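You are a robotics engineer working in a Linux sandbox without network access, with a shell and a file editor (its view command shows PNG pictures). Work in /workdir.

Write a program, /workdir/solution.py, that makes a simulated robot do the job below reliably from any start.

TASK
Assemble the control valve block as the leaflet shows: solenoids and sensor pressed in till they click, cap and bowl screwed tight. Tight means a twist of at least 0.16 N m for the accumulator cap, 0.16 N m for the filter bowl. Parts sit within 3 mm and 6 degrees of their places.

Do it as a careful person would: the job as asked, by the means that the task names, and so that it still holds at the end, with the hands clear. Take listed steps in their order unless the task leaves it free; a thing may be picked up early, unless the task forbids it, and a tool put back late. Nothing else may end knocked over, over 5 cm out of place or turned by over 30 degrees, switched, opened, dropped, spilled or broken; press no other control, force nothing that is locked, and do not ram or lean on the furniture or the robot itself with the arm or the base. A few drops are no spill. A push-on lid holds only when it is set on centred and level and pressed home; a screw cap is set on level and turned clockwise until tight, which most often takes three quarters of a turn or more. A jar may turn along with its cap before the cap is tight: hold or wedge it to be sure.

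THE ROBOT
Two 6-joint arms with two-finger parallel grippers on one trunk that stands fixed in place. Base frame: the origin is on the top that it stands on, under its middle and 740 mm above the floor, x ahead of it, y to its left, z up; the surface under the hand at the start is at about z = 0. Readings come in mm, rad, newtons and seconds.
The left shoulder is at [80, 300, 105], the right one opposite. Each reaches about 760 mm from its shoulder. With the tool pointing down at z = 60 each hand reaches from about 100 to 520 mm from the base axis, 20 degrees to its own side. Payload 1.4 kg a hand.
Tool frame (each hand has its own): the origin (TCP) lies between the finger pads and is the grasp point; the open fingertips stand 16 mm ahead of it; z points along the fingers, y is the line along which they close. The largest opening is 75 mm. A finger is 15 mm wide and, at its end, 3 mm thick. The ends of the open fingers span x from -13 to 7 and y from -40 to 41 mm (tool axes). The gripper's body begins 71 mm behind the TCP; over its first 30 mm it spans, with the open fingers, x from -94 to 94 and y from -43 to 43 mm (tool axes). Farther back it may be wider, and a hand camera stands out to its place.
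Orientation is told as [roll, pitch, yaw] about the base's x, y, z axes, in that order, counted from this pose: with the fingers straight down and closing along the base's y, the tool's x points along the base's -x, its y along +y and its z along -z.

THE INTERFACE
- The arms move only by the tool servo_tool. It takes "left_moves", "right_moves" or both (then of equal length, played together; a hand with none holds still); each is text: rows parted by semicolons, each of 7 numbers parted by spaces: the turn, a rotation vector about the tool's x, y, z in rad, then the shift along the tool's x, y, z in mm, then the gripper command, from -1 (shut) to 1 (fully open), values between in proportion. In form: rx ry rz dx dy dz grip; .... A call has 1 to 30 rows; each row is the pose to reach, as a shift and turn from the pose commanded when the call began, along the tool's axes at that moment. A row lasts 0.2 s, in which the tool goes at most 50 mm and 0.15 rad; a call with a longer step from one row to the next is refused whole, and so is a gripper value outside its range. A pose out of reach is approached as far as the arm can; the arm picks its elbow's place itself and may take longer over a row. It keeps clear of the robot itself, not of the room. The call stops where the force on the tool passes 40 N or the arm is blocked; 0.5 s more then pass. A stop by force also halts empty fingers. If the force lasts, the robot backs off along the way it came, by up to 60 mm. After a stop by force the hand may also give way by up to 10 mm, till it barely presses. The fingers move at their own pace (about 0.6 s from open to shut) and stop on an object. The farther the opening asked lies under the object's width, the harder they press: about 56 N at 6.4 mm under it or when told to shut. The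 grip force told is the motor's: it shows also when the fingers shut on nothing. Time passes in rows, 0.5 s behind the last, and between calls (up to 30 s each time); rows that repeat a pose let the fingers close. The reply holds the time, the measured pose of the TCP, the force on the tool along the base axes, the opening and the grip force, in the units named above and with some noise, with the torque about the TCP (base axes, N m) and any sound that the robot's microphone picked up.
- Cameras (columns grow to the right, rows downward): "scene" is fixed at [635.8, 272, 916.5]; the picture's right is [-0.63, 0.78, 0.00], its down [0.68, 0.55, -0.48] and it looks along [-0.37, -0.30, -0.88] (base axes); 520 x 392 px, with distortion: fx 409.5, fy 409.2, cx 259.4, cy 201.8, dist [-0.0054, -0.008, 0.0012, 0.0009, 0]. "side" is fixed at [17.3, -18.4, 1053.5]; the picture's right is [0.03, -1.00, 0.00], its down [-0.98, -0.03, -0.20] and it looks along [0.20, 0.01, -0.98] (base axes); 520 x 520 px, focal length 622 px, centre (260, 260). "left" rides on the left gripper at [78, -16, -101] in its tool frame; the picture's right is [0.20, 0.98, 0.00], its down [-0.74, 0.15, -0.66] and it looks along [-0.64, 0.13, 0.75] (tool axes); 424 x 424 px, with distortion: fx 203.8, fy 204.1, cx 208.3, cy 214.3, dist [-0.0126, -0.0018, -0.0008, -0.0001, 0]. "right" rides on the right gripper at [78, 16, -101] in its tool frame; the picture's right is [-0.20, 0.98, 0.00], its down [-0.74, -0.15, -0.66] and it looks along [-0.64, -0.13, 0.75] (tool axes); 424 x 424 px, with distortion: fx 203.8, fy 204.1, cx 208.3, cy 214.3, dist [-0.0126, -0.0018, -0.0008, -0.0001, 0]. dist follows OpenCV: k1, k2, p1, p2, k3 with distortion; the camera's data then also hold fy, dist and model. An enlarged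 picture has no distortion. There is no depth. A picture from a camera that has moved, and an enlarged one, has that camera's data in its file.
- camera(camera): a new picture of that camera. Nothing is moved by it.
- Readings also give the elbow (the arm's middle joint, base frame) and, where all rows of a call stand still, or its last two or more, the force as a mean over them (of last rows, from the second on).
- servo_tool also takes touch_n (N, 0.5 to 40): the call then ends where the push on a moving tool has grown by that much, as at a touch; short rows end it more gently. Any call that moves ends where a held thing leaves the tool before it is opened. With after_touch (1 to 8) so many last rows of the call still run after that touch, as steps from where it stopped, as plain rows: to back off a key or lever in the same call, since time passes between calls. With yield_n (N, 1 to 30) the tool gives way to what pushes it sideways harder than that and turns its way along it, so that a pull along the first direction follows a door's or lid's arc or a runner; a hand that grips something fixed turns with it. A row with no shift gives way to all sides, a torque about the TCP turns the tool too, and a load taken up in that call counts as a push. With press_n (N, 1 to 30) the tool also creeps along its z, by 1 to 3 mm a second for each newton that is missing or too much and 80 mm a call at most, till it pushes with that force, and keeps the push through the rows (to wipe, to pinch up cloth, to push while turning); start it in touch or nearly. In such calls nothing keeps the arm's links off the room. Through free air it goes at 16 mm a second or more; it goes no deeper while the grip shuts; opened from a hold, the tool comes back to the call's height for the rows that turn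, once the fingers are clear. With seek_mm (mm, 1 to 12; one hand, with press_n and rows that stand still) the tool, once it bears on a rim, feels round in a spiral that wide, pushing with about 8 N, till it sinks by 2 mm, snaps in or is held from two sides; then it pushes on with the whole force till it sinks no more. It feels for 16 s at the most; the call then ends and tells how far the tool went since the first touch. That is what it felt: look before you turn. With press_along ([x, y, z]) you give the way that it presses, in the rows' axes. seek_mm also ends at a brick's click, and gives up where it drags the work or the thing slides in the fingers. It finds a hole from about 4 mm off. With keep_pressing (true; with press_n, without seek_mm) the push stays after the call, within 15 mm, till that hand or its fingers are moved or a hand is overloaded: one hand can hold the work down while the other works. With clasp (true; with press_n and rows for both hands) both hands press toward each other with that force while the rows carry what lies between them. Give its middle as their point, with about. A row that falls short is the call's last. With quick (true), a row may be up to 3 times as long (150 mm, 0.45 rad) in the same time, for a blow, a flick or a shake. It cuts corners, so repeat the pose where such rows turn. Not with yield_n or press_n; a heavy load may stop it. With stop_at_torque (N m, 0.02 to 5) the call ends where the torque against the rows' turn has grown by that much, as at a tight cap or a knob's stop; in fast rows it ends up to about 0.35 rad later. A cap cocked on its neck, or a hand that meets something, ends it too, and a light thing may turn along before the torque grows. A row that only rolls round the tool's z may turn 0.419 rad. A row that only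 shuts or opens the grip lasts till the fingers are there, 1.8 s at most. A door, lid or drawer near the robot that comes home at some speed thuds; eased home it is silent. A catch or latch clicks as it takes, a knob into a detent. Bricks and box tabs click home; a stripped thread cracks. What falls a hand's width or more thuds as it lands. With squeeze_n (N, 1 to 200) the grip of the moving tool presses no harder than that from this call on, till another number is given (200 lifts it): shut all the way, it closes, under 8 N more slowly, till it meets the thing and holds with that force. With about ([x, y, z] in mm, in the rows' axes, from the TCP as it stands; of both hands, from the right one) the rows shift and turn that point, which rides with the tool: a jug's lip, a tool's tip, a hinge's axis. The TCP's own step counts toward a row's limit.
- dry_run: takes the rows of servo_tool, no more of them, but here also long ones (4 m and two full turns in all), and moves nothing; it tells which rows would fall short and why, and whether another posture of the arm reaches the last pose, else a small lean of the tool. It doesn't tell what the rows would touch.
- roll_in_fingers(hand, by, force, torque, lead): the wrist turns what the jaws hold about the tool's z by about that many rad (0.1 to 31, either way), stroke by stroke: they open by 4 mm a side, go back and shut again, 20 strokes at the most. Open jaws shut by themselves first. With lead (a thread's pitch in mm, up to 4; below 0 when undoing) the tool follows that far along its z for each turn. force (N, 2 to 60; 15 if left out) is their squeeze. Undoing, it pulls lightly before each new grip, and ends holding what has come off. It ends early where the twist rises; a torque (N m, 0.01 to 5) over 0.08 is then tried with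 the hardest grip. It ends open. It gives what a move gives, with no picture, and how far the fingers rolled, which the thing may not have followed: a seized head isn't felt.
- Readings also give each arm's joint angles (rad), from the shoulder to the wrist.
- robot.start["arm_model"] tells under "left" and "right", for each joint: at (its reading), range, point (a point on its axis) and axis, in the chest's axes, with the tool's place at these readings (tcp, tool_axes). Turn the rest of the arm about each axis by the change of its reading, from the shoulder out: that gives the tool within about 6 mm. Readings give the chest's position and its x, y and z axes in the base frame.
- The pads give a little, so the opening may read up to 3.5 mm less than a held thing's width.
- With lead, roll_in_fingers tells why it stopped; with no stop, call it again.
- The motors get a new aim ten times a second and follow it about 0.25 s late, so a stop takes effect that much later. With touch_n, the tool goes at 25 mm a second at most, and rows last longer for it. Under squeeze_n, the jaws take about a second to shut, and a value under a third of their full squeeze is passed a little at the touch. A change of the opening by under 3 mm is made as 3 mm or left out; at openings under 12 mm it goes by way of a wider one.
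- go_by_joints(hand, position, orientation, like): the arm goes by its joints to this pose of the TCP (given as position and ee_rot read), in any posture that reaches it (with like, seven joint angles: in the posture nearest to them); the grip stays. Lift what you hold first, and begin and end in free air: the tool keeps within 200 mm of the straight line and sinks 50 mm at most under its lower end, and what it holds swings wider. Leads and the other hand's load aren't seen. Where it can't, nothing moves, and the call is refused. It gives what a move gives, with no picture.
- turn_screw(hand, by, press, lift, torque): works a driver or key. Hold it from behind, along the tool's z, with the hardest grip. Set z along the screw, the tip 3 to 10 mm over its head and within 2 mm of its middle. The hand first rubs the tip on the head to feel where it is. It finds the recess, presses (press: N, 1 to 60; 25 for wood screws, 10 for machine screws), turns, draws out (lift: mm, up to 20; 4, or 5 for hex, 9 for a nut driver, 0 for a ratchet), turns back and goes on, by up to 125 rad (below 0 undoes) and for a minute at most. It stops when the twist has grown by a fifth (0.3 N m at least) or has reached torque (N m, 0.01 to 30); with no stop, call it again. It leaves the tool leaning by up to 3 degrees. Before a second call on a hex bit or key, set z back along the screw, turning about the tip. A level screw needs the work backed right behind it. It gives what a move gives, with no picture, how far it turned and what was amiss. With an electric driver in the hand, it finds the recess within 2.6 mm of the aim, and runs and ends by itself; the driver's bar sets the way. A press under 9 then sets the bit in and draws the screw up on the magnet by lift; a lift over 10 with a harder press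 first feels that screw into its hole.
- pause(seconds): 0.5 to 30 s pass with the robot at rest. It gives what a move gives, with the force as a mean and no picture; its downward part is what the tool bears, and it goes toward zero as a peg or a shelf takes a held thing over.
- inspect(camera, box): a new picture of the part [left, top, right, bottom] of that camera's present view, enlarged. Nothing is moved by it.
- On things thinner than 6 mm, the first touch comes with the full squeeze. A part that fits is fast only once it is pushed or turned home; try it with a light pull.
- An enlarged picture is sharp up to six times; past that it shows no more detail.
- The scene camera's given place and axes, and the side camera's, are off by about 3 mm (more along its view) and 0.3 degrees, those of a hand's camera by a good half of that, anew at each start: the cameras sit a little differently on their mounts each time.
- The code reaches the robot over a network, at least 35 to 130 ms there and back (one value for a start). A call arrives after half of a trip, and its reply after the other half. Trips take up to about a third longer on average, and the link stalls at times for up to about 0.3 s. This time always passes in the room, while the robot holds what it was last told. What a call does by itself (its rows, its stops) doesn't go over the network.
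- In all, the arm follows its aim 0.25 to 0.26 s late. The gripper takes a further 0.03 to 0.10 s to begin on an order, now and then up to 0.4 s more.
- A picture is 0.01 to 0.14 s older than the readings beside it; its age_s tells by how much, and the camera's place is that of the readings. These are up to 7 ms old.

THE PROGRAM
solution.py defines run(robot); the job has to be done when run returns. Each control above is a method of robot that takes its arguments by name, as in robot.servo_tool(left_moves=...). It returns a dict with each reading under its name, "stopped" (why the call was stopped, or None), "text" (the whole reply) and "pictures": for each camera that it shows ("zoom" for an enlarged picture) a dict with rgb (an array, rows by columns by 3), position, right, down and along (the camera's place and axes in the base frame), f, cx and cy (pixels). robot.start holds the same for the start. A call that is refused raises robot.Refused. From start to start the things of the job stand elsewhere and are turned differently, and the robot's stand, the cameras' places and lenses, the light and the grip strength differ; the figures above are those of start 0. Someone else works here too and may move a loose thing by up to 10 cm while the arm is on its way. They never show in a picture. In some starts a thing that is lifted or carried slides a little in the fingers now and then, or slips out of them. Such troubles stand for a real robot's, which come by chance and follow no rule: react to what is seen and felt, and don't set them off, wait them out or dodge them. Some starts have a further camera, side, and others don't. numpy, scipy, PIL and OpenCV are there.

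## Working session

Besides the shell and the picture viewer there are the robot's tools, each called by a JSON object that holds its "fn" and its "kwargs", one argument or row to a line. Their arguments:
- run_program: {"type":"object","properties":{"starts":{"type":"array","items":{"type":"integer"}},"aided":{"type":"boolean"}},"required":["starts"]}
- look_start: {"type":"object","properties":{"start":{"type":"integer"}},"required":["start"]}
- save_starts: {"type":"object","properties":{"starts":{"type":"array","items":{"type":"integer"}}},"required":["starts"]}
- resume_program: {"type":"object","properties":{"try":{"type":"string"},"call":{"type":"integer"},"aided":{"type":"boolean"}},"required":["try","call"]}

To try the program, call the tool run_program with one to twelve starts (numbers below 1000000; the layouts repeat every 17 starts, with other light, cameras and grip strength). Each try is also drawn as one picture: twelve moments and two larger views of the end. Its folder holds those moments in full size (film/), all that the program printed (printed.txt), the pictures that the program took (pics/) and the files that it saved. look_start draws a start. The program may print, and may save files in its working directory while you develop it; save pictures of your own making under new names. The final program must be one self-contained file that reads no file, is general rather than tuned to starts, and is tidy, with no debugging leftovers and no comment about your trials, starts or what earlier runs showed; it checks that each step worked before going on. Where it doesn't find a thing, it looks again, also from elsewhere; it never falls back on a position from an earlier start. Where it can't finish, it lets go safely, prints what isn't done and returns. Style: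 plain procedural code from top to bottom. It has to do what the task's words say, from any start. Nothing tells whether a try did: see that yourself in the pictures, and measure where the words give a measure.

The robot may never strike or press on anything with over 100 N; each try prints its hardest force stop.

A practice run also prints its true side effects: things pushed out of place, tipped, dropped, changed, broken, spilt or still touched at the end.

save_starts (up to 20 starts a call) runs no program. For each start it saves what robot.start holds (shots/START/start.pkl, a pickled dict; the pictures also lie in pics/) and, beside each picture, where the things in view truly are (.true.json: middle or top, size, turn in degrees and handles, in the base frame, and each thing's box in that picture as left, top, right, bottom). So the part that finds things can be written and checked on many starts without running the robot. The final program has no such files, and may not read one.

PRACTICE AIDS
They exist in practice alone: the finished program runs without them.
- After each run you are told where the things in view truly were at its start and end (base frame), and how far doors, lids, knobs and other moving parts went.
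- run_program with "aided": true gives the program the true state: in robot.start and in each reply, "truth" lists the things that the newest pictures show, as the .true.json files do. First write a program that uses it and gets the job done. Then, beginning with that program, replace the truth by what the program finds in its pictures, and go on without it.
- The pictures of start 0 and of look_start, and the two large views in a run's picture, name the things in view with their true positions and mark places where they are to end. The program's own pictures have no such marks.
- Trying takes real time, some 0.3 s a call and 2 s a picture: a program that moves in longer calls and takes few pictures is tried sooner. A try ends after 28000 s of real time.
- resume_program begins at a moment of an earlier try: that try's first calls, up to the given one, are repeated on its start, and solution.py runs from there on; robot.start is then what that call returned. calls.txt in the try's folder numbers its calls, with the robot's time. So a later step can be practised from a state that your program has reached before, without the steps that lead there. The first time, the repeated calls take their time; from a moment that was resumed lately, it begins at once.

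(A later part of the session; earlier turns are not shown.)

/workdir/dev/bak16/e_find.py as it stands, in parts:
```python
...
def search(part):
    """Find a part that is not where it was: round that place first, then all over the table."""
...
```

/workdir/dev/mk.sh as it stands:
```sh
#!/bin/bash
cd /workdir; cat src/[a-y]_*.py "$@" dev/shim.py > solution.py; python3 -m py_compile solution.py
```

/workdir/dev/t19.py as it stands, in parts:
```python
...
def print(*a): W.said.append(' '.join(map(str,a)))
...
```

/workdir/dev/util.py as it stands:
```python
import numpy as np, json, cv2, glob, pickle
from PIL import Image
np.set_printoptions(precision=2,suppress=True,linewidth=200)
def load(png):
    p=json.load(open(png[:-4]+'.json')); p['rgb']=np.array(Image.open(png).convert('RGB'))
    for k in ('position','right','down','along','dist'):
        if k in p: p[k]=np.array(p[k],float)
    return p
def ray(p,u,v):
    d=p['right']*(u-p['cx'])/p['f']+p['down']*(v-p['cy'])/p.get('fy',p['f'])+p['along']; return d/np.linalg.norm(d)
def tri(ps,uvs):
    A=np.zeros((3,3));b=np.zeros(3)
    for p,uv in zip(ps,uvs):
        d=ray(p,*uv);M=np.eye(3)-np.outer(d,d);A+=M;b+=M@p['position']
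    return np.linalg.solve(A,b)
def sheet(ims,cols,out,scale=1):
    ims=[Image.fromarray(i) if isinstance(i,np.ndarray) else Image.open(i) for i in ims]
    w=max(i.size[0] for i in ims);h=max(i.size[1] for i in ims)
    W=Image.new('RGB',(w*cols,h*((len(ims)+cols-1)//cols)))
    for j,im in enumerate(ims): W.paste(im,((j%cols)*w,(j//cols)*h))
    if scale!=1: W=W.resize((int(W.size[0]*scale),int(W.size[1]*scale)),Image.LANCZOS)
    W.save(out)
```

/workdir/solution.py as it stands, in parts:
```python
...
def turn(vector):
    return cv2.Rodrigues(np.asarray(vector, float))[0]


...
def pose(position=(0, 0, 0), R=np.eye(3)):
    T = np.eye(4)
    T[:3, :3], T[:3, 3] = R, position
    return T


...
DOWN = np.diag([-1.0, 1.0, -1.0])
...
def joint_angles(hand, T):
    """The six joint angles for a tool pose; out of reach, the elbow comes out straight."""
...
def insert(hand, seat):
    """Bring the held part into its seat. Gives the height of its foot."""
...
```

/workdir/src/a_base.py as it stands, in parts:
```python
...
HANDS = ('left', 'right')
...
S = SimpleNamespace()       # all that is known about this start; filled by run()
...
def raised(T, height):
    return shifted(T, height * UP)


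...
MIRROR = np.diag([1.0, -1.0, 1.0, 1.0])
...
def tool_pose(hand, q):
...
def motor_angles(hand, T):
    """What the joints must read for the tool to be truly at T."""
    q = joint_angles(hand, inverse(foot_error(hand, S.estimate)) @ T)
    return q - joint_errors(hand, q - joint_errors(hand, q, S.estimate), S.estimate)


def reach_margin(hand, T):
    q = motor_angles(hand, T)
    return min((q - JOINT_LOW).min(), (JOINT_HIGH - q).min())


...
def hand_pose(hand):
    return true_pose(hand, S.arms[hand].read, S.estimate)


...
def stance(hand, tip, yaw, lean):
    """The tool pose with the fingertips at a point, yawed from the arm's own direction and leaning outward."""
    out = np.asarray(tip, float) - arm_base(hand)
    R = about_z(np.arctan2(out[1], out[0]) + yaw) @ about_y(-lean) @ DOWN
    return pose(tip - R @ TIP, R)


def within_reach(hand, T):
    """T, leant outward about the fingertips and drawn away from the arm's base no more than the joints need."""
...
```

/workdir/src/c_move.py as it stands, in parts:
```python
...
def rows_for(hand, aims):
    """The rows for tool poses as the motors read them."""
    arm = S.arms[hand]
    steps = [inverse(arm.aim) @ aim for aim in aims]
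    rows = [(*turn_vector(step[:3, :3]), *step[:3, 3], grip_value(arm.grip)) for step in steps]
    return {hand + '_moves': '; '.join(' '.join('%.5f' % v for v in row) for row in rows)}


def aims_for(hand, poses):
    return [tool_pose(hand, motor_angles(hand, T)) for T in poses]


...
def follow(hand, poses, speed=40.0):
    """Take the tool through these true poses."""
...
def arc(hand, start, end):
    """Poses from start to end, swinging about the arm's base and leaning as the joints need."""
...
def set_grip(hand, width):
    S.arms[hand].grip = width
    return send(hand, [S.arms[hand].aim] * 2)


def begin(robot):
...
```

View /workdir/runs/023_start57/film.png

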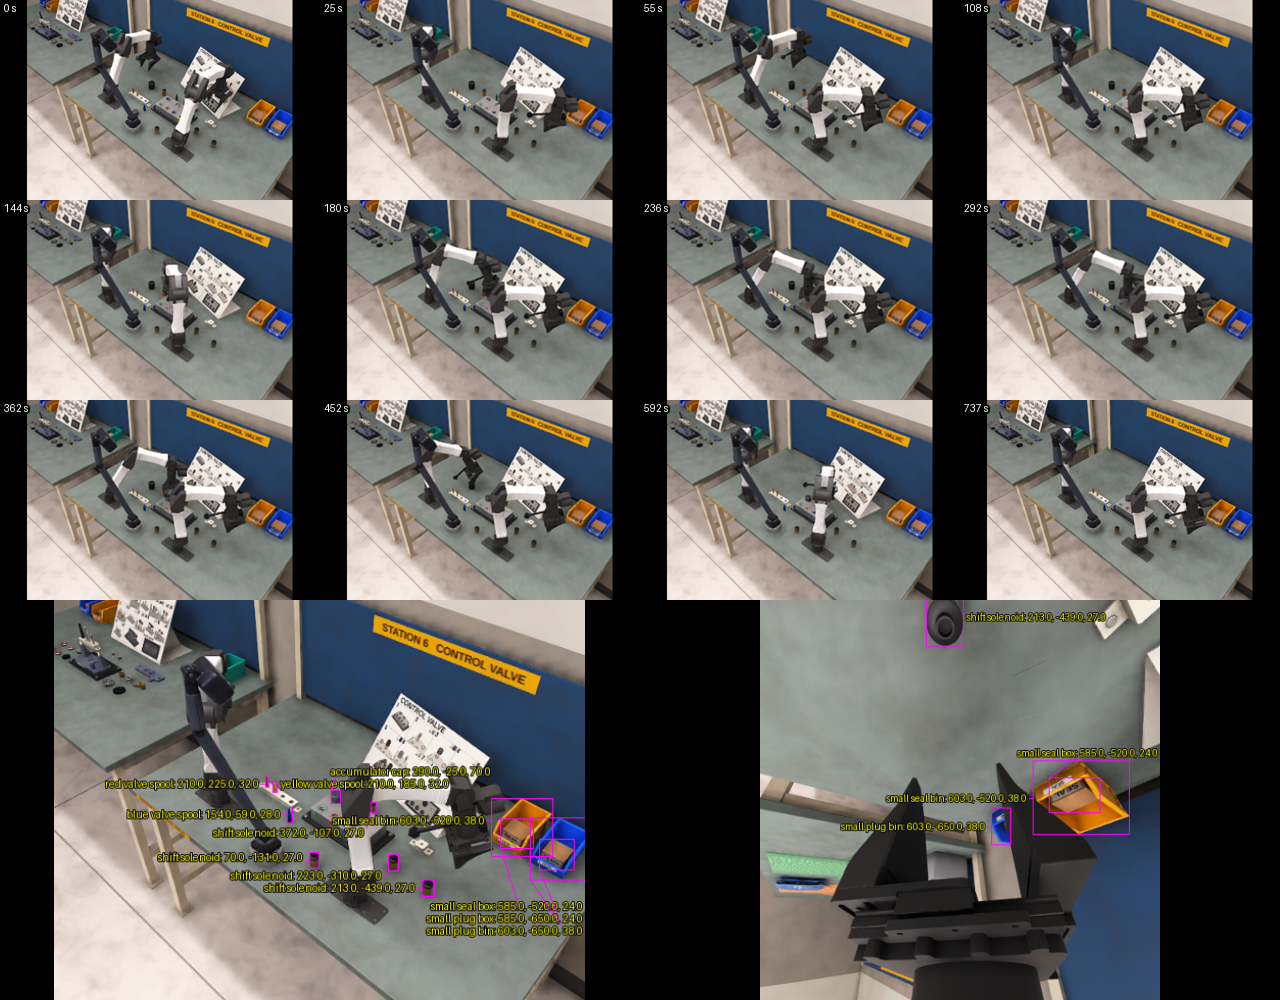

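```bash
cd /workdir && grep -n "=====\|TROUBLE\|!!\|dry\|STALL" runs/020_start40/notes.txt | cut -c1-260 | sed -n 1,30p; grep -n "sensor" runs/020_start40/notes.txt | cut -c1-200 | head -30; cat runs/022_start0/printed.txt | cut -c1-200 | head -60; cat dev/e12.py
```

```text
17:61 ===== piston right [0.33 0.14 2.04 0.59 1.57 0.  ] []
44:95 ===== cap left [ 1.31 -0.15  2.35  0.9   1.2  -1.45] []
163:253 ===== cartridge right [0.91 0.64 1.34 0.81 1.68 0.3 ] []
191:289 ===== bowl left [0.38 0.02 2.15 0.59 1.58 0.  ] []
318:455 ===== sensor right [ 0.19 -0.36  2.53  1.16  1.48  0.46] []
319:457    !! None True  32.2 [ 0.7  0.9 -0.1]
323:461 TROUBLE the right hand is held up
324:463    !! None True  32.2 [0.6 0.2 0.9]
327:467 ===== sensor right [ 0.25 -0.48  2.56  1.16  1.52  0.53] []
331:473 TROUBLE the right hand is held up
334:479 ===== sensor right [ 0.19 -0.36  2.53  1.16  1.48  0.46] []
335:481    !! None True  32.2 [0.3 0.3 1.1]
338:484    !! None True  32.2 [-0.2  0.3 -0.8]
340:485    !! None True  32.2 [ 0.8 -0.8  0.4]
341:485 TROUBLE the right hand is held up
344:491 ===== sensor right [ 0.19 -0.36  2.53  1.16  1.49  0.46] []
374:524    !! None False heard: snap 16.4 [ 2.  -2.8 14.2]
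379:533 ===== green left [ 0.81  0.53  1.44  0.8   1.57 -0.  ] []
410:571 ===== red left [ 0.53 -0.58  2.51  0.89  1.76  0.49] []
441:608 ===== blue right [1.31 0.23 1.87 0.68 1.57 0.  ] []
477:652 ===== yellow right [1.27 0.77 1.04 0.96 1.57 0.  ] []
508:690 ===== solenoid left [ 0.88  0.89  0.9   1.08  1.31 -0.75] []
542:727    !! None False heard: snap 27.3 [-1.4  3.8 12.4]
547:737 ===== solenoid right [ 1.55 -0.57  2.59  0.8   1.76  0.5 ] []
581:773    !! None False heard: snap 27.6 [-2.8 -4.  15.5]
586:782 ===== solenoid right [ 0.11 -0.72  2.67  0.77  1.85  0.56] []
619:817    !! None False heard: snap 27.6 [-3.7 -3.9 16.2]
624:826 ===== solenoid right [-0.72 -0.39  2.5   0.66  1.57 -0.  ] []
654:858    !! None False heard: snap 27.3 [-1.4 -2.3 15.7]
11:57    spotted sensor [ 130.   -249.43    0.  ] 0.42
316:454 shift sensor merit 0.37 [ 0.  -1.5  0. ]
317:455 measure sensor moved [-0.44  0.85  0.08] at [ 129.56 -250.08   22.08] [0. 0. 1.] share 0.97 210
318:455 ===== sensor right [ 0.19 -0.36  2.53  1.16  1.48  0.46] []
320:458 shift sensor merit 0.44 [ 0.  -1.5  0. ]
321:459 measure sensor moved [0.16 0.9  0.12] at [ 129.72 -250.69   22.2 ] [0. 0. 1.] share 0.89 180
325:466 shift sensor merit 0.38 [0. 0. 0.]
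326:467 measure sensor moved [-0.24  0.42  0.17] at [ 129.48 -250.26   22.37] [0. 0. 1.] share 0.98 212
327:467 ===== sensor right [ 0.25 -0.48  2.56  1.16  1.52  0.53] []
328:470 shift sensor merit 0.48 [ 0.  -1.5  0. ]
329:471 measure sensor moved [0.23 0.76 0.02] at [ 129.71 -251.     22.39] [0. 0. 1.] share 0.91 179
332:478 shift sensor merit 0.38 [0. 0. 0.]
333:479 measure sensor moved [ 0.03  0.78 -0.18] at [ 129.73 -250.22   22.21] [0. 0. 1.] share 0.96 208
334:479 ===== sensor right [ 0.19 -0.36  2.53  1.16  1.48  0.46] []
336:482 shift sensor merit 0.44 [ 0.  -1.5  0. ]
337:483 measure sensor moved [-0.49  0.84  0.45] at [ 129.24 -250.88   22.65] [0. 0. 1.] share 0.89 180
342:490 shift sensor merit 0.36 [1.5 1.5 0. ]
343:491 measure sensor moved [-1.02 -0.79 -0.5 ] at [ 129.73 -250.17   22.15] [0.   0.01 1.  ] share 0.97 210
344:491 ===== sensor right [ 0.19 -0.36  2.53  1.16  1.49  0.46] []
345:494 shift sensor merit 0.47 [ 0.  -1.5  0. ]
346:495 measure sensor moved [-0.52  0.64  0.41] at [ 129.2  -251.03   22.57] [0. 0. 1.] share 0.89 182
350:500 shift sensor merit 0.29 [1.5 0.  0. ]
351:501 measure sensor moved [-0.58  0.66  0.63] at [ 130.12 -250.37   23.2 ] [0. 0. 1.] share 0.92 181
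376:530 seat sensor [-0.03 -0.13  0.31] [0.07 0.01] share 0.94 190
piston 100 188 3 left [ 1.03 -0.62  2.59  1.17  1.2  -1.55] 2 17s
sensor 130 -250 1 right [ 0.19 -0.36  2.53  1.16  1.48  0.46] 2 3s
blue 125 207 1 left [ 1.17 -0.66  2.53  1.26  1.94  1.56] 2 1s
solenoid 107 11 3 right [1.34 0.2  1.95 1.01 1.67 1.72] 2 3s
solenoid 70 -131 1 left [ 1.52  0.48  1.58  0.75  1.4  -0.45] 2 1s
solenoid 91 -455 1 right [-1.28 -0.6   2.59  0.86  1.8   0.66] 2 1s
green 105 457 1 left [-1.22 -0.61  2.53  0.9   1.75  0.49] 2 1s
cartridge 87 26 3 left [ 1.16 -0.15  2.41  0.56  0.88 -1.1 ] 2 3s
cap 73 -95 1 right [ 1.44 -0.36  2.52  0.69  1.34 -0.64] 2 1s
cap 92 79 1 left [ 1.35 -0.25  2.45  0.69  1.3  -0.79] 2 1s
green 135 437 1 left [-0.97 -0.63  2.54  0.94  1.81  0.66] 2 0s
cartridge 150 182 1 right [1.43 0.79 1.07 1.06 1.87 0.91] 2 1s
solenoid 169 -434 1 right [-0.82 -0.55  2.58  0.79  1.75  0.49] 2 0s
solenoid 125 -168 1 left [1.47 0.68 1.26 0.93 1.83 0.75] 2 1s
bowl 166 -392 1 right [-0.6  -0.7   2.62  0.94  1.81  0.68] 2 1s
red 155 -300 1 right [-0.35 -0.46  2.49  1.2   1.52  0.55] 2 0s
cartridge 145 60 1 right [1.34 0.24 1.92 0.62 1.57 0.  ] 2 0s
cap 116 163 1 left [ 1.29 -0.64  2.65  0.84  1.81  0.67] 2 1s
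solenoid 115 128 1 left [ 1.33 -0.51  2.56  0.77  1.75  0.48] 2 0s
solenoid 149 -104 1 left [ 1.35  0.4   1.71  0.67  1.57 -0.  ] 2 0s
green 84 -148 1 right [ 1.51 -0.64  2.54  0.95  1.81  0.66] 2 1s
green 176 265 1 left [ 0.3  -0.68  2.54  1.09  1.74  0.74] 2 1s
blue 121 186 1 left [ 1.2  -0.76  2.58  1.04  1.81  0.69] 2 0s
cap 175 173 1 right [1.33 0.69 1.3  0.78 1.57 0.  ] 2 1s
sensor 170 139 1 right [1.32 0.54 1.49 0.74 1.57 0.  ] 2 0s
sensor 127 90 1 right [ 1.39  0.33  1.79  0.65  1.51 -0.15] 2 0s
sensor 172 -59 1 right [ 1.13 -0.16  2.33  0.6   1.57  0.  ] 2 0s
yellow 125 185 1 left [ 1.18 -0.75  2.58  1.03  1.81  0.68] 2 1s
piston 104 22 3 left [ 1.11 -0.13  2.4   0.55  0.88 -1.09] 2 3s
cartridge 73 -443 1 right [-1.37 -0.68  2.62  0.92  1.81  0.67] 2 1s
cartridge 151 -42 1 right [ 1.23 -0.12  2.3   0.59  1.57  0.  ] 2 0s
yellow 169 -110 1 right [ 1.05 -0.38  2.42  0.73  1.57  0.  ] 2 0s
cap 187 88 1 left [ 1.03 -0.21  2.43  0.56  1.57 -0.  ] 2 1s
blue 138 -372 1 right [-0.88 -0.6   2.52  1.15  1.63  0.6 ] 2 1s
green 73 -47 2 right [ 1.2  -0.35  2.5   0.57  0.93 -0.93] 2 2s
sensor 141 4 1 right [1.31 0.03 2.15 0.59 1.57 0.  ] 2 0s
piston 182 240 1 left [ 0.3  -0.66  2.61  1.    1.25 -1.02] 2 1s
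green 140 6 1 left [ 1.3  -0.02  2.14  0.65  1.57 -0.  ] 2 0s
cap 185 -262 1 right [ 0.41 -0.74  2.69  0.91  1.81  0.68] 2 1s
red 132 -440 1 right [-1.   -0.62  2.53  0.94  1.8   0.66] 2 0s
piston 162 -468 1 right [-0.98 -0.45  2.53  0.71  1.69  0.32] 2 0s
cartridge 188 -52 1 right [ 1.1  -0.1   2.28  0.59  1.57  0.  ] 2 0s
blue 101 -433 1 right [-1.16 -0.71  2.56  1.    1.81  0.68] 2 0s
bowl 108 23 3 left [ 1.1  -0.13  2.39  0.56  0.88 -1.09] 2 3s
blue 87 -57 1 right [ 1.31 -0.28  2.37  0.72  1.18 -0.84] 2 1s
bowl 140 -206 1 right [ 0.87 -0.67  2.59  1.01  1.71  0.59] 2 0s
cartridge 178 443 1 left [-0.82 -0.49  2.54  0.76  1.75  0.48] 2 1s
piston 87 61 1 left [ 1.28 -0.23  2.4   0.72  1.14 -1.02] 2 1s
yellow 160 -419 1 right [-0.77 -0.63  2.54  0.95  1.81  0.66] 2 1s
cap 119 162 1 left [ 1.29 -0.6   2.64  0.87  1.85  0.84] 2 1s

def run(robot):
    """planner against the real guard: parts put near the bases and the pole, no motion but parking"""
    begin(robot); attempt(survey, tries=1)
    rng = np.random.default_rng(2); S.parts = []; seats = [seat_of(k, p) for k, p in STEPS]
    spots = [(100, 188, 0), (130, -250, 4), (125, 207, 7), (107, 11, 9), (70, -131, 9), (91, -455, 9), (105, 457, 5), (87, 26, 2), (73, -95, 1), (92, 79, 1), (135, 437, 5), (150, 182, 2), (169, -434, 9), (125, -168, 9)]
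    while len(spots) < 50:
        x, y = rng.uniform(60, 190), rng.uniform(-480, 480)
        if min(np.hypot(x - 60, abs(y) - 300), np.hypot(x, y)) > 85 and not (x < 120 and abs(abs(y) - 300) < 125): spots.append((x, y, rng.integers(10)))
    for x, y, i in spots:
        seat = seats[i]; part = SimpleNamespace(kind=seat.kind, pose=pose((x, y, 0)), last=np.array([x, y, 20.]), fitted=False)
        S.parts = [part]; seat.part = part; S.shunned = []; t = _tm.time()
        try:
            plan = plan_fetch(part, seat); r = '%s %s %d' % (plan[0], joint_angles(*plan[:2]), len(plan))
        except Trouble as e: r = 'FAILED'
        print(seat.kind, round(x), round(y), len(S.shunned), r, '%.0fs' % (_tm.time() - t))
```

```bash
cd /workdir && cat dev/rv.py dev/res.py dev/e10.py dev/pv.py; ls dev; python3 - <<'E'
import pickle
log=pickle.load(open('runs/023_start57/log.pkl','rb'))
for n,name,kw,d,dt in log:
    if name=='dry_run' and n>450: print(n,d['text'])
log=pickle.load(open('runs/023_start46/log.pkl','rb'))
for n,name,kw,d,dt in log:
    if n in (61,66,69,70,76,288,289,290): print(n,name,d['text'][:900]); print()
E
```

```text
"""replays a run's log: views at given calls with the state of the last checkpoint (estimate as stored there)"""
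from replay import *
def state_at(run,call):
    ns_=sorted(int(f.split('_')[-1][:-4]) for f in glob.glob(run+'/state_*.pkl'))
    return pickle.load(open(run+'/state_%d.pkl'%max(n for n in ns_ if n<=call),'rb'))
def views_at(ns,run,calls,state=None):
    S=ns['S']; vars(S).update(state or state_at(run,max(calls))); out={}
    log=pickle.load(open(run+'/log.pkl','rb'))
    fs=sorted(glob.glob(run+'/pics/*.png'), key=lambda f:(int(os.path.basename(f).split('_')[0]),f))
    rest=[f for f in fs if not os.path.basename(f).startswith('000')]
    k=len(rest)-sum(name in('camera','inspect') for n,name,kw,r,dt in log)
    for n,name,kw,r,dt in log:
        if name in('camera','inspect'):
            if n in calls:
                p=dict(list(r['cams'].values())[0]); p['rgb']=np.array(Image.open(rest[k]).convert('RGB'))
                out[n]=ns['make_view'](kw['camera'],p)
            k+=1
        elif 'left_position' in r: ns['take_readings'](r)
    return out
def overlay(ns,v,kind,T,col=(255,0,255),im=None):
    pts=ns['carry'](T,ns['part_outline'](kind)(T,v.pose[:3,3])[0])
    return draw(ns,v,pts,col,im)
"""res.py run state_call : prints a header that restores S from that checkpoint"""
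import sys,pickle,base64,zlib,numpy as np
d=pickle.load(open('/workdir/runs/%s/state_%s.pkl'%(sys.argv[1],sys.argv[2]),'rb'))
for a in d['arms'].values():
    for k in ('view','plain'):
        v=getattr(a,k,None)
        if v is not None: v.rgb=np.zeros((1,1,3),np.float32); v.maps=None
print('''
def restore(robot):
    import pickle, base64, zlib
    vars(S).clear(); vars(S).update(pickle.loads(zlib.decompress(base64.b64decode(%r))))
    S.robot = robot
    if 'left_position' in robot.start: take_readings(robot.start)
    for arm in S.arms.values():
        arm.aim = arm.read
        if arm.held is None: arm.grip = arm.width
'''%base64.b64encode(zlib.compress(pickle.dumps(d))).decode())

def run(robot):
    restore(robot)
    p = [p for p in S.parts if p.kind == 'sensor'][0]; p.pose = None; p.last = np.array([390., -40, 20])
    seats = [seat_of(*STEPS[i]) for i in (4, 5, 9)]
    while seats and attempt(fit_part, seats[0], tries=3):
        seats.pop(0)
    print(len(seats))
"""pv.py run out cols n1 n2 ... : sheet of the pictures taken at those calls (a-b = all in range)"""
from replay import *
run='/workdir/runs/'+sys.argv[1]; want=set()
for a in sys.argv[4:]:
    lo,_,hi=a.partition('-'); want|=set(range(int(lo),int(hi or lo)+1))
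log=pickle.load(open(run+'/log.pkl','rb'))
fs=[f for f in sorted(glob.glob(run+'/pics/*.png'), key=lambda f:(int(os.path.basename(f).split('_')[0]),f)) if not os.path.basename(f).startswith('000')]
k=0; ims=[]
for n,name,kw,r,dt in log:
    if name in('camera','inspect'):
        if n in want:
            im=cv2.resize(np.array(Image.open(fs[k]).convert('RGB')),(424,424),interpolation=cv2.INTER_AREA); cv2.putText(im,str(n),(4,18),0,.6,(255,255,0),2); ims.append(im)
        k+=1
sheet(ims,int(sys.argv[3]),'/tmp/'+sys.argv[2]+'.png',min(1,1400/424/int(sys.argv[3])))
bak16
basic.py
e1.py
e10.py
e11.py
e12.py
e2.py
e3.py
e4.py
e5.py
e6.py
e7.py
e8.py
e9.py
ed.py
fake.py
fit0.py
geo.py
kin.py
kin0.py
mk.sh
pnp.py
prof.py
pv.py
replay.py
res.py
rv.py
shim.py
st.py
t1.py
t10.py
t11.py
t12.py
t13.py
t14.py
t15.py
t16.py
t17.py
t18.py
t19.py
t2.py
t20.py
t21.py
t22.py
t23.py
t24.py
t25.py
t26.py
t27.py
t28.py
t29.py
t3.py
t4.py
t5.py
t6.py
t7.py
t8.py
t9.py
util.py
457 right hand would fall short: row 18, 19, 20, 21, 22, 23, 24, 25, 26 (row 18: the arm would meet the robot's body; short by 16.0 mm and 0.052 rad; no clear posture reaches the last pose from here; it does with the tool turned by [-0.244, 0.07, 0.052] rad about the base axes)
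458 right hand would fall short: row 18, 19, 20, 21, 22, 23, 24, 25, 26 (row 18: the arm would meet the robot's body; short by 16.0 mm and 0.052 rad; no clear posture reaches the last pose from here; it does with the tool turned by [-0.262, 0.035, 0.017] rad about the base axes)
486 right hand would fall short: row 18, 19 (row 18: the arm would meet the robot's body; short by 9.0 mm and 0.035 rad; another posture of the arm reaches the last pose)
61 dry_run every row is in reach

66 servo_tool t: 115.4
left_position: [86.3, 164.3, 58.0]
left_ee_rot: [-0.092, -0.327, 0.157]
left_contact_force: [0.5, 0.5, 0.9]
left_wrist_torque: [-0.01, 0.04, -0.05]
left_grip_width: 37.8
left_grasp_force: 0.1
left_joint angles: [1.468, -0.625, 0.0, 2.501, 1.187, 1.901, 1.597]
left_elbow: [45.9, 434.1, 319.1]
left hand out of reach, approached as far as the arm can: row 2 (row 2: the arm would meet the robot's body; short by 11.0 mm and 0.0 rad)
right_position: [256.2, -491.2, 172.1]
right_ee_rot: [-0.019, -0.38, -0.759]
right_contact_force: [-0.4, 1.0, -0.5]
right_wrist_torque: [-0.03, -0.02, -0.02]
right_grip_width: 0.0
right_grasp_force: 37.3
right_joint angles: [-0.761, -0.161, 0.0, 1.789, 1.134, 1.59, 0.0]
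right_elbow: [43.8, -284.8, 366.0]
left joints allow a turn about the tool's z of: [1.396, -0.349]
chest position: [-0.0, -0.1, 105.1]
chest axes: [[1.0, 0.0, 0.0], [0.0, 1.0, 0.0], [0.0, 

69 servo_tool t: 116.6
left_position: [86.4, 164.3, 58.0]
left_ee_rot: [-0.092, -0.327, 0.157]
left_contact_force: [0.8, -0.8, 0.2]
left_wrist_torque: [0.01, 0.04, 0.01]
left_grip_width: 37.8
left_grasp_force: 0.0
left_joint angles: [1.466, -0.625, 0.0, 2.501, 1.187, 1.901, 1.595]
left_elbow: [45.9, 434.1, 319.1]
left hand out of reach, approached as far as the arm can: row 1 (row 1: the arm would meet the robot's body; short by 5.0 mm and 0.0 rad)
right_position: [256.2, -491.2, 172.1]
right_ee_rot: [-0.019, -0.38, -0.759]
right_contact_force: [0.4, -0.3, 0.2]
right_wrist_torque: [-0.04, 0.0, 0.02]
right_grip_width: 0.0
right_grasp_force: 37.4
right_joint angles: [-0.761, -0.161, 0.0, 1.789, 1.134, 1.59, 0.0]
right_elbow: [43.8, -284.8, 366.0]
left joints allow a turn about the tool's z of: [1.396, -0.349]
chest position: [-0.0, -0.1, 105.1]
chest axes: [[1.0, 0.0, 0.0], [0.0, 1.0, 0.0], [0.0, 0.0, 1

70 servo_tool t: 117.4
left_position: [86.3, 164.3, 58.0]
left_ee_rot: [-0.092, -0.327, 0.157]
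left_contact_force: [0.0, 0.1, 0.0]
left_wrist_torque: [0.03, -0.01, 0.01]
left_grip_width: 37.8
left_grasp_force: 0.0
left_joint angles: [1.466, -0.625, 0.0, 2.501, 1.187, 1.901, 1.595]
left_elbow: [45.9, 434.1, 319.1]
left hand out of reach, approached as far as the arm can: row 1 (row 1: the arm would meet the robot's body; short by 5.0 mm and 0.0 rad)
right_position: [256.2, -491.2, 172.1]
right_ee_rot: [-0.019, -0.38, -0.759]
right_contact_force: [0.1, 0.5, 0.0]
right_wrist_torque: [0.01, -0.04, -0.02]
right_grip_width: 0.0
right_grasp_force: 37.7
right_joint angles: [-0.761, -0.161, 0.0, 1.789, 1.134, 1.59, 0.0]
right_elbow: [43.8, -284.8, 366.0]
left joints allow a turn about the tool's z of: [1.396, -0.349]
chest position: [-0.0, -0.1, 105.1]
chest axes: [[1.0, 0.0, 0.0], [0.0, 1.0, 0.0], [0.0, 0.0, 

76 dry_run every row is in reach

288 servo_tool t: 440.2
left_position: [325.5, -167.4, 118.7]
left_ee_rot: [-0.056, -0.581, -1.012]
left_contact_force: [0.9, -1.3, 0.0]
left_wrist_torque: [0.0, -0.01, -0.04]
left_grip_width: 26.5
left_grasp_force: 52.0
left_joint angles: [1.04, 0.712, 0.0, 0.946, 0.901, 1.531, 0.024]
left_elbow: [157.1, 134.2, 305.1]
right_position: [256.6, -491.3, 172.7]
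right_ee_rot: [-0.017, -0.375, -0.771]
right_contact_force: [-0.1, -0.1, 0.7]
right_wrist_torque: [0.01, -0.01, -0.01]
right_grip_width: 51.1
right_grasp_force: 0.1
right_joint angles: [-0.759, -0.154, 0.0, 1.78, 1.141, 1.593, 0.01]
right_elbow: [45.1, -285.9, 365.9]
left joints allow a turn about the tool's z of: [2.094, -2.094]
chest position: [-0.0, -0.1, 105.1]
chest axes: [[1.0, 0.0, 0.0], [0.0, 1.0, 0.0], [0.0, 0.0, 1.0]]

289 servo_tool t: 443.4
left_position: [327.3, -167.8, 120.1]
left_ee_rot: [-0.052, -0.591, -1.014]
left_contact_force: [-0.2, -0.9, 0.5]
left_wrist_torque: [0.0, 0.04, 0.0]
left_grip_width: 26.5
left_grasp_force: 52.2
left_joint angles: [1.038, 0.709, 0.0, 0.949, 0.892, 1.532, 0.021]
left_elbow: [156.9, 134.9, 304.9]
right_position: [256.6, -491.2, 172.7]
right_ee_rot: [-0.017, -0.375, -0.771]
right_contact_force: [0.3, -0.9, -0.5]
right_wrist_torque: [0.0, 0.02, 0.01]
right_grip_width: 51.1
right_grasp_force: 0.1
right_joint angles: [-0.759, -0.155, 0.0, 1.78, 1.141, 1.593, 0.01]
right_elbow: [45.1, -285.9, 365.9]
left joints allow a turn about the tool's z of: [2.094, -2.094]
chest position: [-0.0, -0.1, 105.1]
chest axes: [[1.0, 0.0, 0.0], [0.0, 1.0, 0.0], [0.0, 0.0, 1.0]]

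290 servo_tool t: 446.7
left_position: [327.0, -167.9, 126.1]
left_ee_rot: [-0.051, -0.593, -1.009]
left_contact_force: [-0.2, 1.3, -1.4]
left_wrist_torque: [0.04, -0.02, -0.01]
left_grip_width: 26.5
left_grasp_force: 51.9
left_joint angles: [1.04, 0.71, 0.0, 0.922, 0.913, 1.538, 0.026]
left_elbow: [157.0, 134.0, 304.9]
right_position: [256.6, -491.2, 172.7]
right_ee_rot: [-0.017, -0.375, -0.771]
right_contact_force: [-0.6, -0.3, 0.6]
right_wrist_torque: [0.0, 0.03, 0.01]
right_grip_width: 51.1
right_grasp_force: 0.0
right_joint angles: [-0.759, -0.155, 0.0, 1.78, 1.141, 1.593, 0.01]
right_elbow: [45.1, -285.9, 365.9]
left joints allow a turn about the tool's z of: [2.094, -2.094]
chest position: [-0.0, -0.1, 105.1]
chest axes: [[1.0, 0.0, 0.0], [0.0, 1.0, 0.0], [0.0, 0.0, 1.0]]
```

```bash
cd /workdir && cat dev/replay.py | head -40; python3 - <<'E'
import pickle,numpy as np,sys
sys.path.insert(0,'dev')
ns={}; exec(open('solution.py').read().split('# ---------------- dev recorder')[0],ns); globals().update(ns)
np.set_printoptions(precision=2,suppress=True,linewidth=200)
log=pickle.load(open('runs/023_start46/log.pkl','rb'))
aim=None
for n,name,kw,d,dt in log:
    if n==0: aim=pose(d['left_position'],Rotation.from_euler('xyz',d['left_ee_rot']).as_matrix()@DOWN)
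    if 'left_moves' in kw:
        rows=np.array([[float(v) for v in r.split()] for r in kw['left_moves'].split(';')])
        Ts=[aim@pose(r[3:6],turn(r[:3])) for r in rows]
        if n in (61,65,66,76):
            print(n,name,rows[0,6])
            for T in (Ts[-10:] if name=='dry_run' else Ts[-3:]): print('   ',T[:3,3],joint_angles('left',T))
        if name=='servo_tool':
            aim=Ts[-1]
            if n in (65,66): print('  read',d['left_position'])
    if n>65 and n<76 and name=='servo_tool' and 'short' in d['text']: aim=pose(d['left_position'],Rotation.from_euler('xyz',d['left_ee_rot']).as_matrix()@DOWN)
    if n>77: break
E
```

```text
import sys, os, time
from util import *
SRC=sorted(glob.glob('/workdir/src/[a-y]_*.py'))
def build(ns=None):
    ns = {} if ns is None else ns
    ns.setdefault('note', lambda *a: None); ns.setdefault('checkpoint', lambda *a: None)
    for f in SRC: exec(compile(open(f).read(), f, 'exec'), ns)
    return ns
def events(run):
    """yields (n,name,kw,reply with pictures)"""
    log=pickle.load(open(run+'/log.pkl','rb'))
    fs=sorted(glob.glob(run+'/pics/*.png'), key=lambda f:(int(os.path.basename(f).split('_')[0]),f))
    first={os.path.basename(f)[4:-4]:f for f in fs if os.path.basename(f).startswith('000')}
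    rest=[f for f in fs if not os.path.basename(f).startswith('000')]
    k=0
    for n,name,kw,r,dt in log:
        r=dict(r); r['pictures']={}
        for c,p in r['cams'].items():
            p=dict(p)
            if name=='start': f=first.get(c)
            else: f=rest[k]; k+=1
            if f is None: continue
            p['rgb']=np.array(Image.open(f).convert('RGB')); p['file']=f
            r['pictures'][c]=p
        yield n,name,kw,r
class Dummy:
    def __init__(s,start): s.start=start
def survey_views(ns,run):
    S=ns['S']; views=[]
    for n,name,kw,r in events(run):
        if name=='start':
            ns['begin'](Dummy(r)); truth=r.get('truth')
            views+=[S.arms[h].view for h in ('left','right')]
            for v,h in zip(views,('left','right')): v.file=r['pictures'][h]['file']
        elif name in('camera','inspect'):
            h=kw['camera']
            if h in S.arms:
                p=list(r['pictures'].values())[0]
                v=ns['make_view'](h,p); v.file=p['file']; v.truth=r.get('truth'); views.append(v)
        elif 'left_position' in r: ns['take_readings'](r)
61 dry_run -1.0
    [ 87.78 167.8  124.02] [ 1.45 -0.61  2.23  1.45  1.9   1.58]
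    [ 87.33 167.78 100.7 ] [ 1.46 -0.63  2.33  1.36  1.9   1.58]
    [ 87.09 167.77  88.3 ] [ 1.46 -0.63  2.38  1.32  1.9   1.58]
    [ 86.6  167.77  63.29] [ 1.46 -0.63  2.48  1.22  1.9   1.59]
    [ 92.   167.68  36.35] [ 1.42 -0.62  2.59  1.09  1.9   1.55]
    [ 89.11 172.05  36.31] [ 1.44 -0.65  2.59  1.11  1.9   1.56]
    [ 83.15 172.19  36.21] [ 1.48 -0.64  2.59  1.13  1.9   1.61]
    [ 80.15 167.96  36.16] [ 1.51 -0.62  2.58  1.12  1.9   1.64]
    [ 83.07 163.55  36.21] [ 1.49 -0.6   2.58  1.1   1.9   1.62]
    [ 88.97 163.41  36.3 ] [ 1.45 -0.6   2.58  1.09  1.9   1.57]
65 servo_tool 0.01333
    [ 86.86 164.4   60.75] [ 1.47 -0.63  2.49  1.2   1.9   1.6 ]
    [ 86.69 164.45  60.42] [ 1.47 -0.63  2.49  1.2   1.9   1.59]
    [ 86.69 164.45  60.42] [ 1.47 -0.63  2.49  1.2   1.9   1.59]
  read [86.9, 164.4, 59.9]
66 servo_tool 0.01333
    [ 86.58 164.45  56.  ] [ 1.47 -0.63  2.51  1.18  1.9   1.6 ]
    [ 86.35 164.45  47.16] [ 1.47 -0.63  2.54  1.14  1.9   1.6 ]
    [ 86.23 164.45  42.74] [ 1.47 -0.62  2.56  1.12  1.9   1.6 ]
  read [86.3, 164.3, 58.0]
76 dry_run -1.0
    [105.01 171.65 125.25] [ 1.05 -0.63  2.24  1.43  1.16 -1.52]
    [104.57 171.6  101.96] [ 1.05 -0.65  2.34  1.35  1.16 -1.52]
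    [104.34 171.57  89.57] [ 1.05 -0.65  2.39  1.3   1.16 -1.52]
    [103.86 171.54  64.59] [ 1.05 -0.66  2.49  1.2   1.16 -1.51]
    [109.1  171.8   37.34] [ 1.02 -0.63  2.59  1.09  1.16 -1.55]
    [106.6  176.12  37.36] [ 1.02 -0.65  2.6   1.11  1.16 -1.55]
    [100.79 175.83  37.62] [ 1.06 -0.67  2.61  1.11  1.16 -1.51]
    [ 97.52 171.26  37.84] [ 1.1  -0.67  2.6   1.08  1.17 -1.47]
    [100.09 166.95  37.81] [ 1.09 -0.64  2.59  1.07  1.17 -1.47]
    [105.87 167.2   37.56] [ 1.06 -0.62  2.59  1.07  1.16 -1.51]
```

```bash
cd /workdir && cat > dev/e13.py <<'E'

def run(robot):
    """what the guard depends on"""
    begin(robot)
    for hand in HANDS:
        follow(hand, arc(hand, hand_pose(hand), within_reach(hand, raised(hand_pose(hand), 60))))
    hand = 'left'; arm = S.arms[hand]
    def ask(q_or_T, grip, zs):
        T = q_or_T
        Ts = [pose((T[0, 3], T[1, 3], z), T[:3, :3]) for z in zs]
        q0, q1 = joint_angles(hand, arm.aim), joint_angles(hand, Ts[0])
        way = [tool_pose(hand, q0 + s * (q1 - q0)) for s in np.linspace(0.1, 0.9, 9)]
        g, arm.grip = arm.grip, grip
        t = S.robot.dry_run(**rows_for(hand, way + Ts))['text']; arm.grip = g
        return t
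    T = tool_pose(hand, np.array([1.468, -0.625, 2.501, 1.187, 1.901, 1.597])); print(T[:3, 3])
    T2 = MIRROR @ tool_pose('right', np.array([0.19, -0.36, 2.53, 1.16, 1.48, 0.46])) @ MIRROR; print(T2[:3, 3])
    for w in (75, 38, 0):
        set_grip(hand, w); set_grip(hand, w)
        for g in (75, 38, 0):
            print(w, g, ask(T, g, np.arange(100, 15, -5))[:170])
            print(w, g, '   ', ask(T2, g, np.arange(100, 15, -5))[:170])
E
dev/mk.sh dev/e13.py
```

```text
(no output)
```

{"fn": "run_program", "kwargs": {
  "starts": [0]
}}

```text
start 0: the program ran to its end; ended at 9 s after 26 calls; force stops 0; side effects: none; picture: runs/024_start0/film.png
truly, at the start (base frame, mm): green valve spool middle [445.0, -72.0, 28.0], turned -124.0 degrees; red valve spool middle [260.0, 275.0, 32.0], turned -90.0 degrees; blue valve spool middle [406.0, 82.0, 28.0], turned 60.0 degrees; yellow valve spool middle [260.0, 235.0, 32.0], turned -90.0 degrees; accumulator piston middle [483.0, 157.0, 17.0], turned 163.0 degrees; filter cartridge middle [176.0, 47.0, 23.0], turned -176.0 degrees; shift solenoid middle [175.0, -48.0, 27.0], turned 51.0 degrees; shift solenoid middle [431.0, -131.0, 27.0], turned -118.0 degrees; shift solenoid middle [339.0, -286.0, 27.0], turned -105.0 degrees; shift solenoid middle [433.0, -258.0, 27.0], turned 65.0 degrees; accumulator cap middle [478.0, 267.0, 14.0], turned -172.0 degrees; filter bowl middle [369.0, 154.0, 26.0], turned -75.0 degrees; pressure sensor middle [108.0, -24.0, 22.0], turned -28.0 degrees; leaflet middle [595.0, -125.0, 133.0], turned -87.0 degrees; small seal box middle [635.0, -470.0, 24.0], turned -92.0 degrees; small seal bin middle [653.0, -470.0, 38.0], turned -91.0 degrees
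truly, at the end (base frame, mm): green valve spool middle [445.0, -72.0, 28.0], turned -124.0 degrees; red valve spool middle [260.0, 275.0, 32.0], turned -90.0 degrees; blue valve spool middle [406.0, 82.0, 28.0], turned 60.0 degrees; yellow valve spool middle [260.0, 235.0, 32.0], turned -90.0 degrees; accumulator piston middle [483.0, 157.0, 17.0], turned 163.0 degrees; filter cartridge middle [176.0, 47.0, 23.0], turned -176.0 degrees; shift solenoid middle [175.0, -48.0, 27.0], turned 51.0 degrees; shift solenoid middle [431.0, -131.0, 27.0], turned -118.0 degrees; shift solenoid middle [339.0, -286.0, 27.0], turned -105.0 degrees; shift solenoid middle [433.0, -258.0, 27.0], turned 65.0 degrees; accumulator cap middle [478.0, 267.0, 14.0], turned -172.0 degrees; filter bowl middle [369.0, 154.0, 26.0], turned -75.0 degrees; pressure sensor middle [108.0, -24.0, 22.0], turned -28.0 degrees; leaflet middle [595.0, -125.0, 133.0], turned -87.0 degrees; small seal box middle [635.0, -470.0, 24.0], turned -92.0 degrees; small seal bin middle [653.0, -470.0, 38.0], turned -91.0 degrees
[ 86.37 164.32  57.97]
[131.92 251.    37.2 ]
75 75 left hand would fall short: row 15, 16, 17, 18, 19, 20, 21, 22, 23, 24, 25, 26 (row 15: the arm would meet the robot's body; short by 4.0 mm and 0.0 rad; no clear posture
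75 75     left hand would fall short: row 10, 11, 12, 13, 14, 15, 16, 17, 18, 19, 20, 21, 22, 23, 24, 25, 26 (row 10: the arm would meet the robot's body; short by 17.0 mm and 0.01
75 38 left hand would fall short: row 15, 16, 17, 18, 19, 20, 21, 22, 23, 24, 25, 26 (row 15: the arm would meet the robot's body; short by 4.0 mm and 0.0 rad; no clear posture
75 38     left hand would fall short: row 10, 11, 12, 13, 14, 15, 16, 17, 18, 19, 20, 21, 22, 23, 24, 25, 26 (row 10: the arm would meet the robot's body; short by 17.0 mm and 0.01
75 0 left hand would fall short: row 15, 16, 17, 18, 19, 20, 21, 22, 23, 24, 25, 26 (row 15: the arm would meet the robot's body; short by 4.0 mm and 0.0 rad; no clear posture
75 0     left hand would fall short: row 10, 11, 12, 13, 14, 15, 16, 17, 18, 19, 20, 21, 22, 23, 24, 25, 26 (row 10: the arm would meet the robot's body; short by 17.0 mm and 0.01
38 75 left hand would fall short: row 20, 21, 22, 23, 24, 25, 26 (row 20: the arm would meet the robot's body; short by 8.0 mm and 0.0 rad; no clear posture reaches the last po
38 75     left hand would fall short: row 10, 11, 12, 13, 14, 15, 16, 17, 18, 19, 20, 21, 22, 23, 24, 25, 26 (row 10: the arm would meet the robot's body; short by 5.0 mm and 0.0 r
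38 38 left hand would fall short: row 20, 21, 22, 23, 24, 25, 26 (row 20: the arm would meet the robot's body; short by 8.0 mm and 0.0 rad; no clear posture reaches the last po
38 38     left hand would fall short: row 10, 11, 12, 13, 14, 15, 16, 17, 18, 19, 20, 21, 22, 23, 24, 25, 26 (row 10: the arm would meet the robot's body; short by 5.0 mm and 0.0 r
38 0 left hand would fall short: row 20, 21, 22, 23, 24, 25, 26 (row 20: the arm would meet the robot's body; short by 8.0 mm and 0.0 rad; no clear posture reaches the last po
38 0     left hand would fall short: row 10, 11, 12, 13, 14, 15, 16, 17, 18, 19, 20, 21, 22, 23, 24, 25, 26 (row 10: the arm would meet the robot's body; short by 5.0 mm and 0.0 r
0 75 every row is in reach
0 75     every row is in reach
0 38 every row is in reach
0 38     every row is in reach
0 0 every row is in reach
0 0     every row is in reach
```

```bash
cd /workdir && cat > dev/e13.py <<'E'

def run(robot):
    """which yaw and lean the guard allows near the base"""
    begin(robot)
    print([(j['range']) for j in robot.start['arm_model']['left']['joints']] if 'joints' in robot.start['arm_model']['left'] else robot.start['arm_model']['left'])
    for hand in HANDS:
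        follow(hand, arc(hand, hand_pose(hand), within_reach(hand, raised(hand_pose(hand), 60))))
    follow('left', arc('left', hand_pose('left'), stance('left', (250, 480, 150), 0, 0.3)))
    def ask(hand, tip, yaw, lean):
        arm = S.arms[hand]
        T = stance(hand, np.array(tip, float), yaw, lean)
        Ts = [raised(T, h) for h in (30, 20, 10, 0)]
        m = min(reach_margin(hand, t) for t in Ts)
        if m < -0.07: return '.'
        top = within_reach(hand, raised(T, 70))
        if top is None: return '?'
        q0, q1 = joint_angles(hand, arm.aim), motor_angles(hand, top)
        way = [tool_pose(hand, q0 + s * (q1 - q0)) for s in np.linspace(0.1, 1, 10)]
        t = S.robot.dry_run(**rows_for(hand, way + aims_for(hand, Ts)))['text']
        short = re.search(r'fall short: row ([\d, ]*\d)', t)
        rows = [] if short is None else [int(v) for v in short[1].split(',')]
        if not rows: return '#' if m > 0.02 else '+'
        if max(rows) <= 10: return 'w'
        why = re.search(r'\(row \d+: ([^;]*);', t)[1]
        WHY.add(why)
        return 'b' if 'body' in why else 'j' if 'joint' in why else 'o'
    WHY = set()
    for hand, tip, w in (('left', (130, 250, 23), 32), ('right', (130, 250, 23), 32), ('left', (100, 188, 21), 38), ('right', (100, 188, 21), 38)):
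        if hand == 'left' and tip[0] == 100: follow('right', arc('right', hand_pose('right'), stance('right', (250, -480, 150), 0, 0.3)))
        set_grip(hand, w); set_grip(hand, w)
        print(hand, tip)
        for lean in np.arange(-0.8, 1.0, 0.15):
            print('%5.2f' % lean, ''.join(ask(hand, tip, yaw, lean) for yaw in np.arange(-2.4, 2.41, 0.2)))
    print(WHY)
E
dev/mk.sh dev/e13.py
```

```text
(no output)
```

{"fn": "run_program", "kwargs": {
  "starts": [0]
}}

```text
start 0: the program ran to its end; ended at 45 s after 596 calls; force stops 0; side effects: none; picture: runs/025_start0/film.png
truly, at the start (base frame, mm): green valve spool middle [445.0, -72.0, 28.0], turned -124.0 degrees; red valve spool middle [260.0, 275.0, 32.0], turned -90.0 degrees; blue valve spool middle [406.0, 82.0, 28.0], turned 60.0 degrees; yellow valve spool middle [260.0, 235.0, 32.0], turned -90.0 degrees; accumulator piston middle [483.0, 157.0, 17.0], turned 163.0 degrees; filter cartridge middle [176.0, 47.0, 23.0], turned -176.0 degrees; shift solenoid middle [175.0, -48.0, 27.0], turned 51.0 degrees; shift solenoid middle [431.0, -131.0, 27.0], turned -118.0 degrees; shift solenoid middle [339.0, -286.0, 27.0], turned -105.0 degrees; shift solenoid middle [433.0, -258.0, 27.0], turned 65.0 degrees; accumulator cap middle [478.0, 267.0, 14.0], turned -172.0 degrees; filter bowl middle [369.0, 154.0, 26.0], turned -75.0 degrees; pressure sensor middle [108.0, -24.0, 22.0], turned -28.0 degrees; leaflet middle [595.0, -125.0, 133.0], turned -87.0 degrees; small seal box middle [635.0, -470.0, 24.0], turned -92.0 degrees; small seal bin middle [653.0, -470.0, 38.0], turned -91.0 degrees
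truly, at the end (base frame, mm): green valve spool middle [445.0, -72.0, 28.0], turned -124.0 degrees; red valve spool middle [260.0, 275.0, 32.0], turned -90.0 degrees; blue valve spool middle [406.0, 82.0, 28.0], turned 60.0 degrees; yellow valve spool middle [260.0, 235.0, 32.0], turned -90.0 degrees; accumulator piston middle [483.0, 157.0, 17.0], turned 163.0 degrees; filter cartridge middle [176.0, 47.0, 23.0], turned -176.0 degrees; shift solenoid middle [175.0, -48.0, 27.0], turned 51.0 degrees; shift solenoid middle [431.0, -131.0, 27.0], turned -118.0 degrees; shift solenoid middle [339.0, -286.0, 27.0], turned -105.0 degrees; shift solenoid middle [433.0, -258.0, 27.0], turned 65.0 degrees; accumulator cap middle [478.0, 267.0, 14.0], turned -172.0 degrees; filter bowl middle [369.0, 154.0, 26.0], turned -75.0 degrees; pressure sensor middle [108.0, -24.0, 22.0], turned -28.0 degrees; small seal box middle [635.0, -470.0, 24.0], turned -92.0 degrees; small plug box middle [635.0, -600.0, 24.0], turned -90.0 degrees; small seal bin middle [653.0, -470.0, 38.0], turned -91.0 degrees
, 0.00698], 'range': [[-2.58309, 3.01942], [-1.53589, 2.05949], [0.0, 0.0], [0.03491, 3.05433], [-1.53589, 1.53589], [0.03491, 3.10669], [-2.05949, 2.05949]], 'point': [[60.0, 300.0, -40.9], [80.0, 299.9, 0.0], [80.0, 299.9, 0.0], [194.6, 299.2, 237.9], [446.6, 297.6, 247.8], [484.5, 297.4, 173.0], [444.3, 297.6, 138.5]], 'axis': [[0.0, 0.0, -1.0], [0.0061, 1.0, 0.0], [0.0, 0.0, 0.0], [0.0061, 1.0, 0.0], [0.0061, 1.0, 0.0], [0.9998, -0.0061, -0.0214], [0.0214, 0.0014, 0.9998]], 'slides': [False, False, False, False, False, False, False], 'tcp': [397.5, 297.4, 8.5], 'tool_axes': [[-0.9998, -0.0009, 0.0214], [-0.001, 1.0, -0.0014], [-0.0214, -0.0014, -0.9998]]}
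left (130, 250, 23)
-0.80 bbbbbbbbb#+++++#####bbbbb
-0.65 bbbbbbbbb##########bbbbbb
-0.50 bbbbbbbbbbbbb######bbbbbb
-0.35 bbbbbbbbbbbbbb####bbbbbbb
-0.20 jjbbbbbbbbbbbb###bbbbbbbb
-0.05 jjbbbbbbbbbbbbb#bbbbbbbbb
 0.10 .jbbbbbbbbbbbbbbbbbbbbbb.
 0.25 ..?bbbbbbbbbbbbbbbbbbb?..
 0.40 ....bbbbbbbbbbbbbbbbb....
 0.55 ......bbbbbbbbbbbbb......
 0.70 .........................
 0.85 .........................
right (130, 250, 23)
-0.80 ..#...................o..
-0.65 ..#...................o?.
-0.50 .......................?.
-0.35 .........................
-0.20 .........................
-0.05 .........................
 0.10 .........................
 0.25 .........................
 0.40 .........................
 0.55 ........ooooooooo........
 0.70 .......ooooooo####.......
 0.85 .......oooobbb####.......
left (100, 188, 21)
-0.80 ..jjbbbbbbbb++++#bbbbbbbb
-0.65 .bjjjjbbbbbb#####bbbbbbbb
-0.50 jjjjjjjbbbbb#####bbbbbbbb
-0.35 jjjjjjjbbbbb#####bbbbbbbb
-0.20 jjjjjjjbbbbbb####bbbbbbbb
-0.05 jjjjjjjbbbbbbb###bbbbbbbb
 0.10 .jjjjjjbbbbbbb##bbbbbbbb.
 0.25 ..?jjjjbbbbbbbbbbbbbbb?..
 0.40 ....jbbbbbbbbbbbbbbbb....
 0.55 .....?bbbbbbbbbbbbb?.....
 0.70 ......??bbbbbbbbb??......
 0.85 ........???b.b???........
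right (100, 188, 21)
-0.80 .?#b.................jj?.
-0.65 .?#b.................jj?.
-0.50 .?#b.................jj?.
-0.35 .?#b.................jj?.
-0.20 ..#b.................jj..
-0.05 ..#b.................jj..
 0.10 .........................
 0.25 ......ooooooooooojj......
 0.40 .....ooooooobbbbbjjj.....
 0.55 .....ooobbbbbbbb#wjj.....
 0.70 .....oobbbbbbbb##wjj.....
 0.85 .....bbbbbbbbbb##wjj.....
{'joint 4 at its end (1 is at the shoulder)', 'joint 6 at its end (1 is at the shoulder)', 'joint 4, 6 at its end (1 is at the shoulder)', 'the arm would meet the other arm', "the arm would meet the robot's body"}
```

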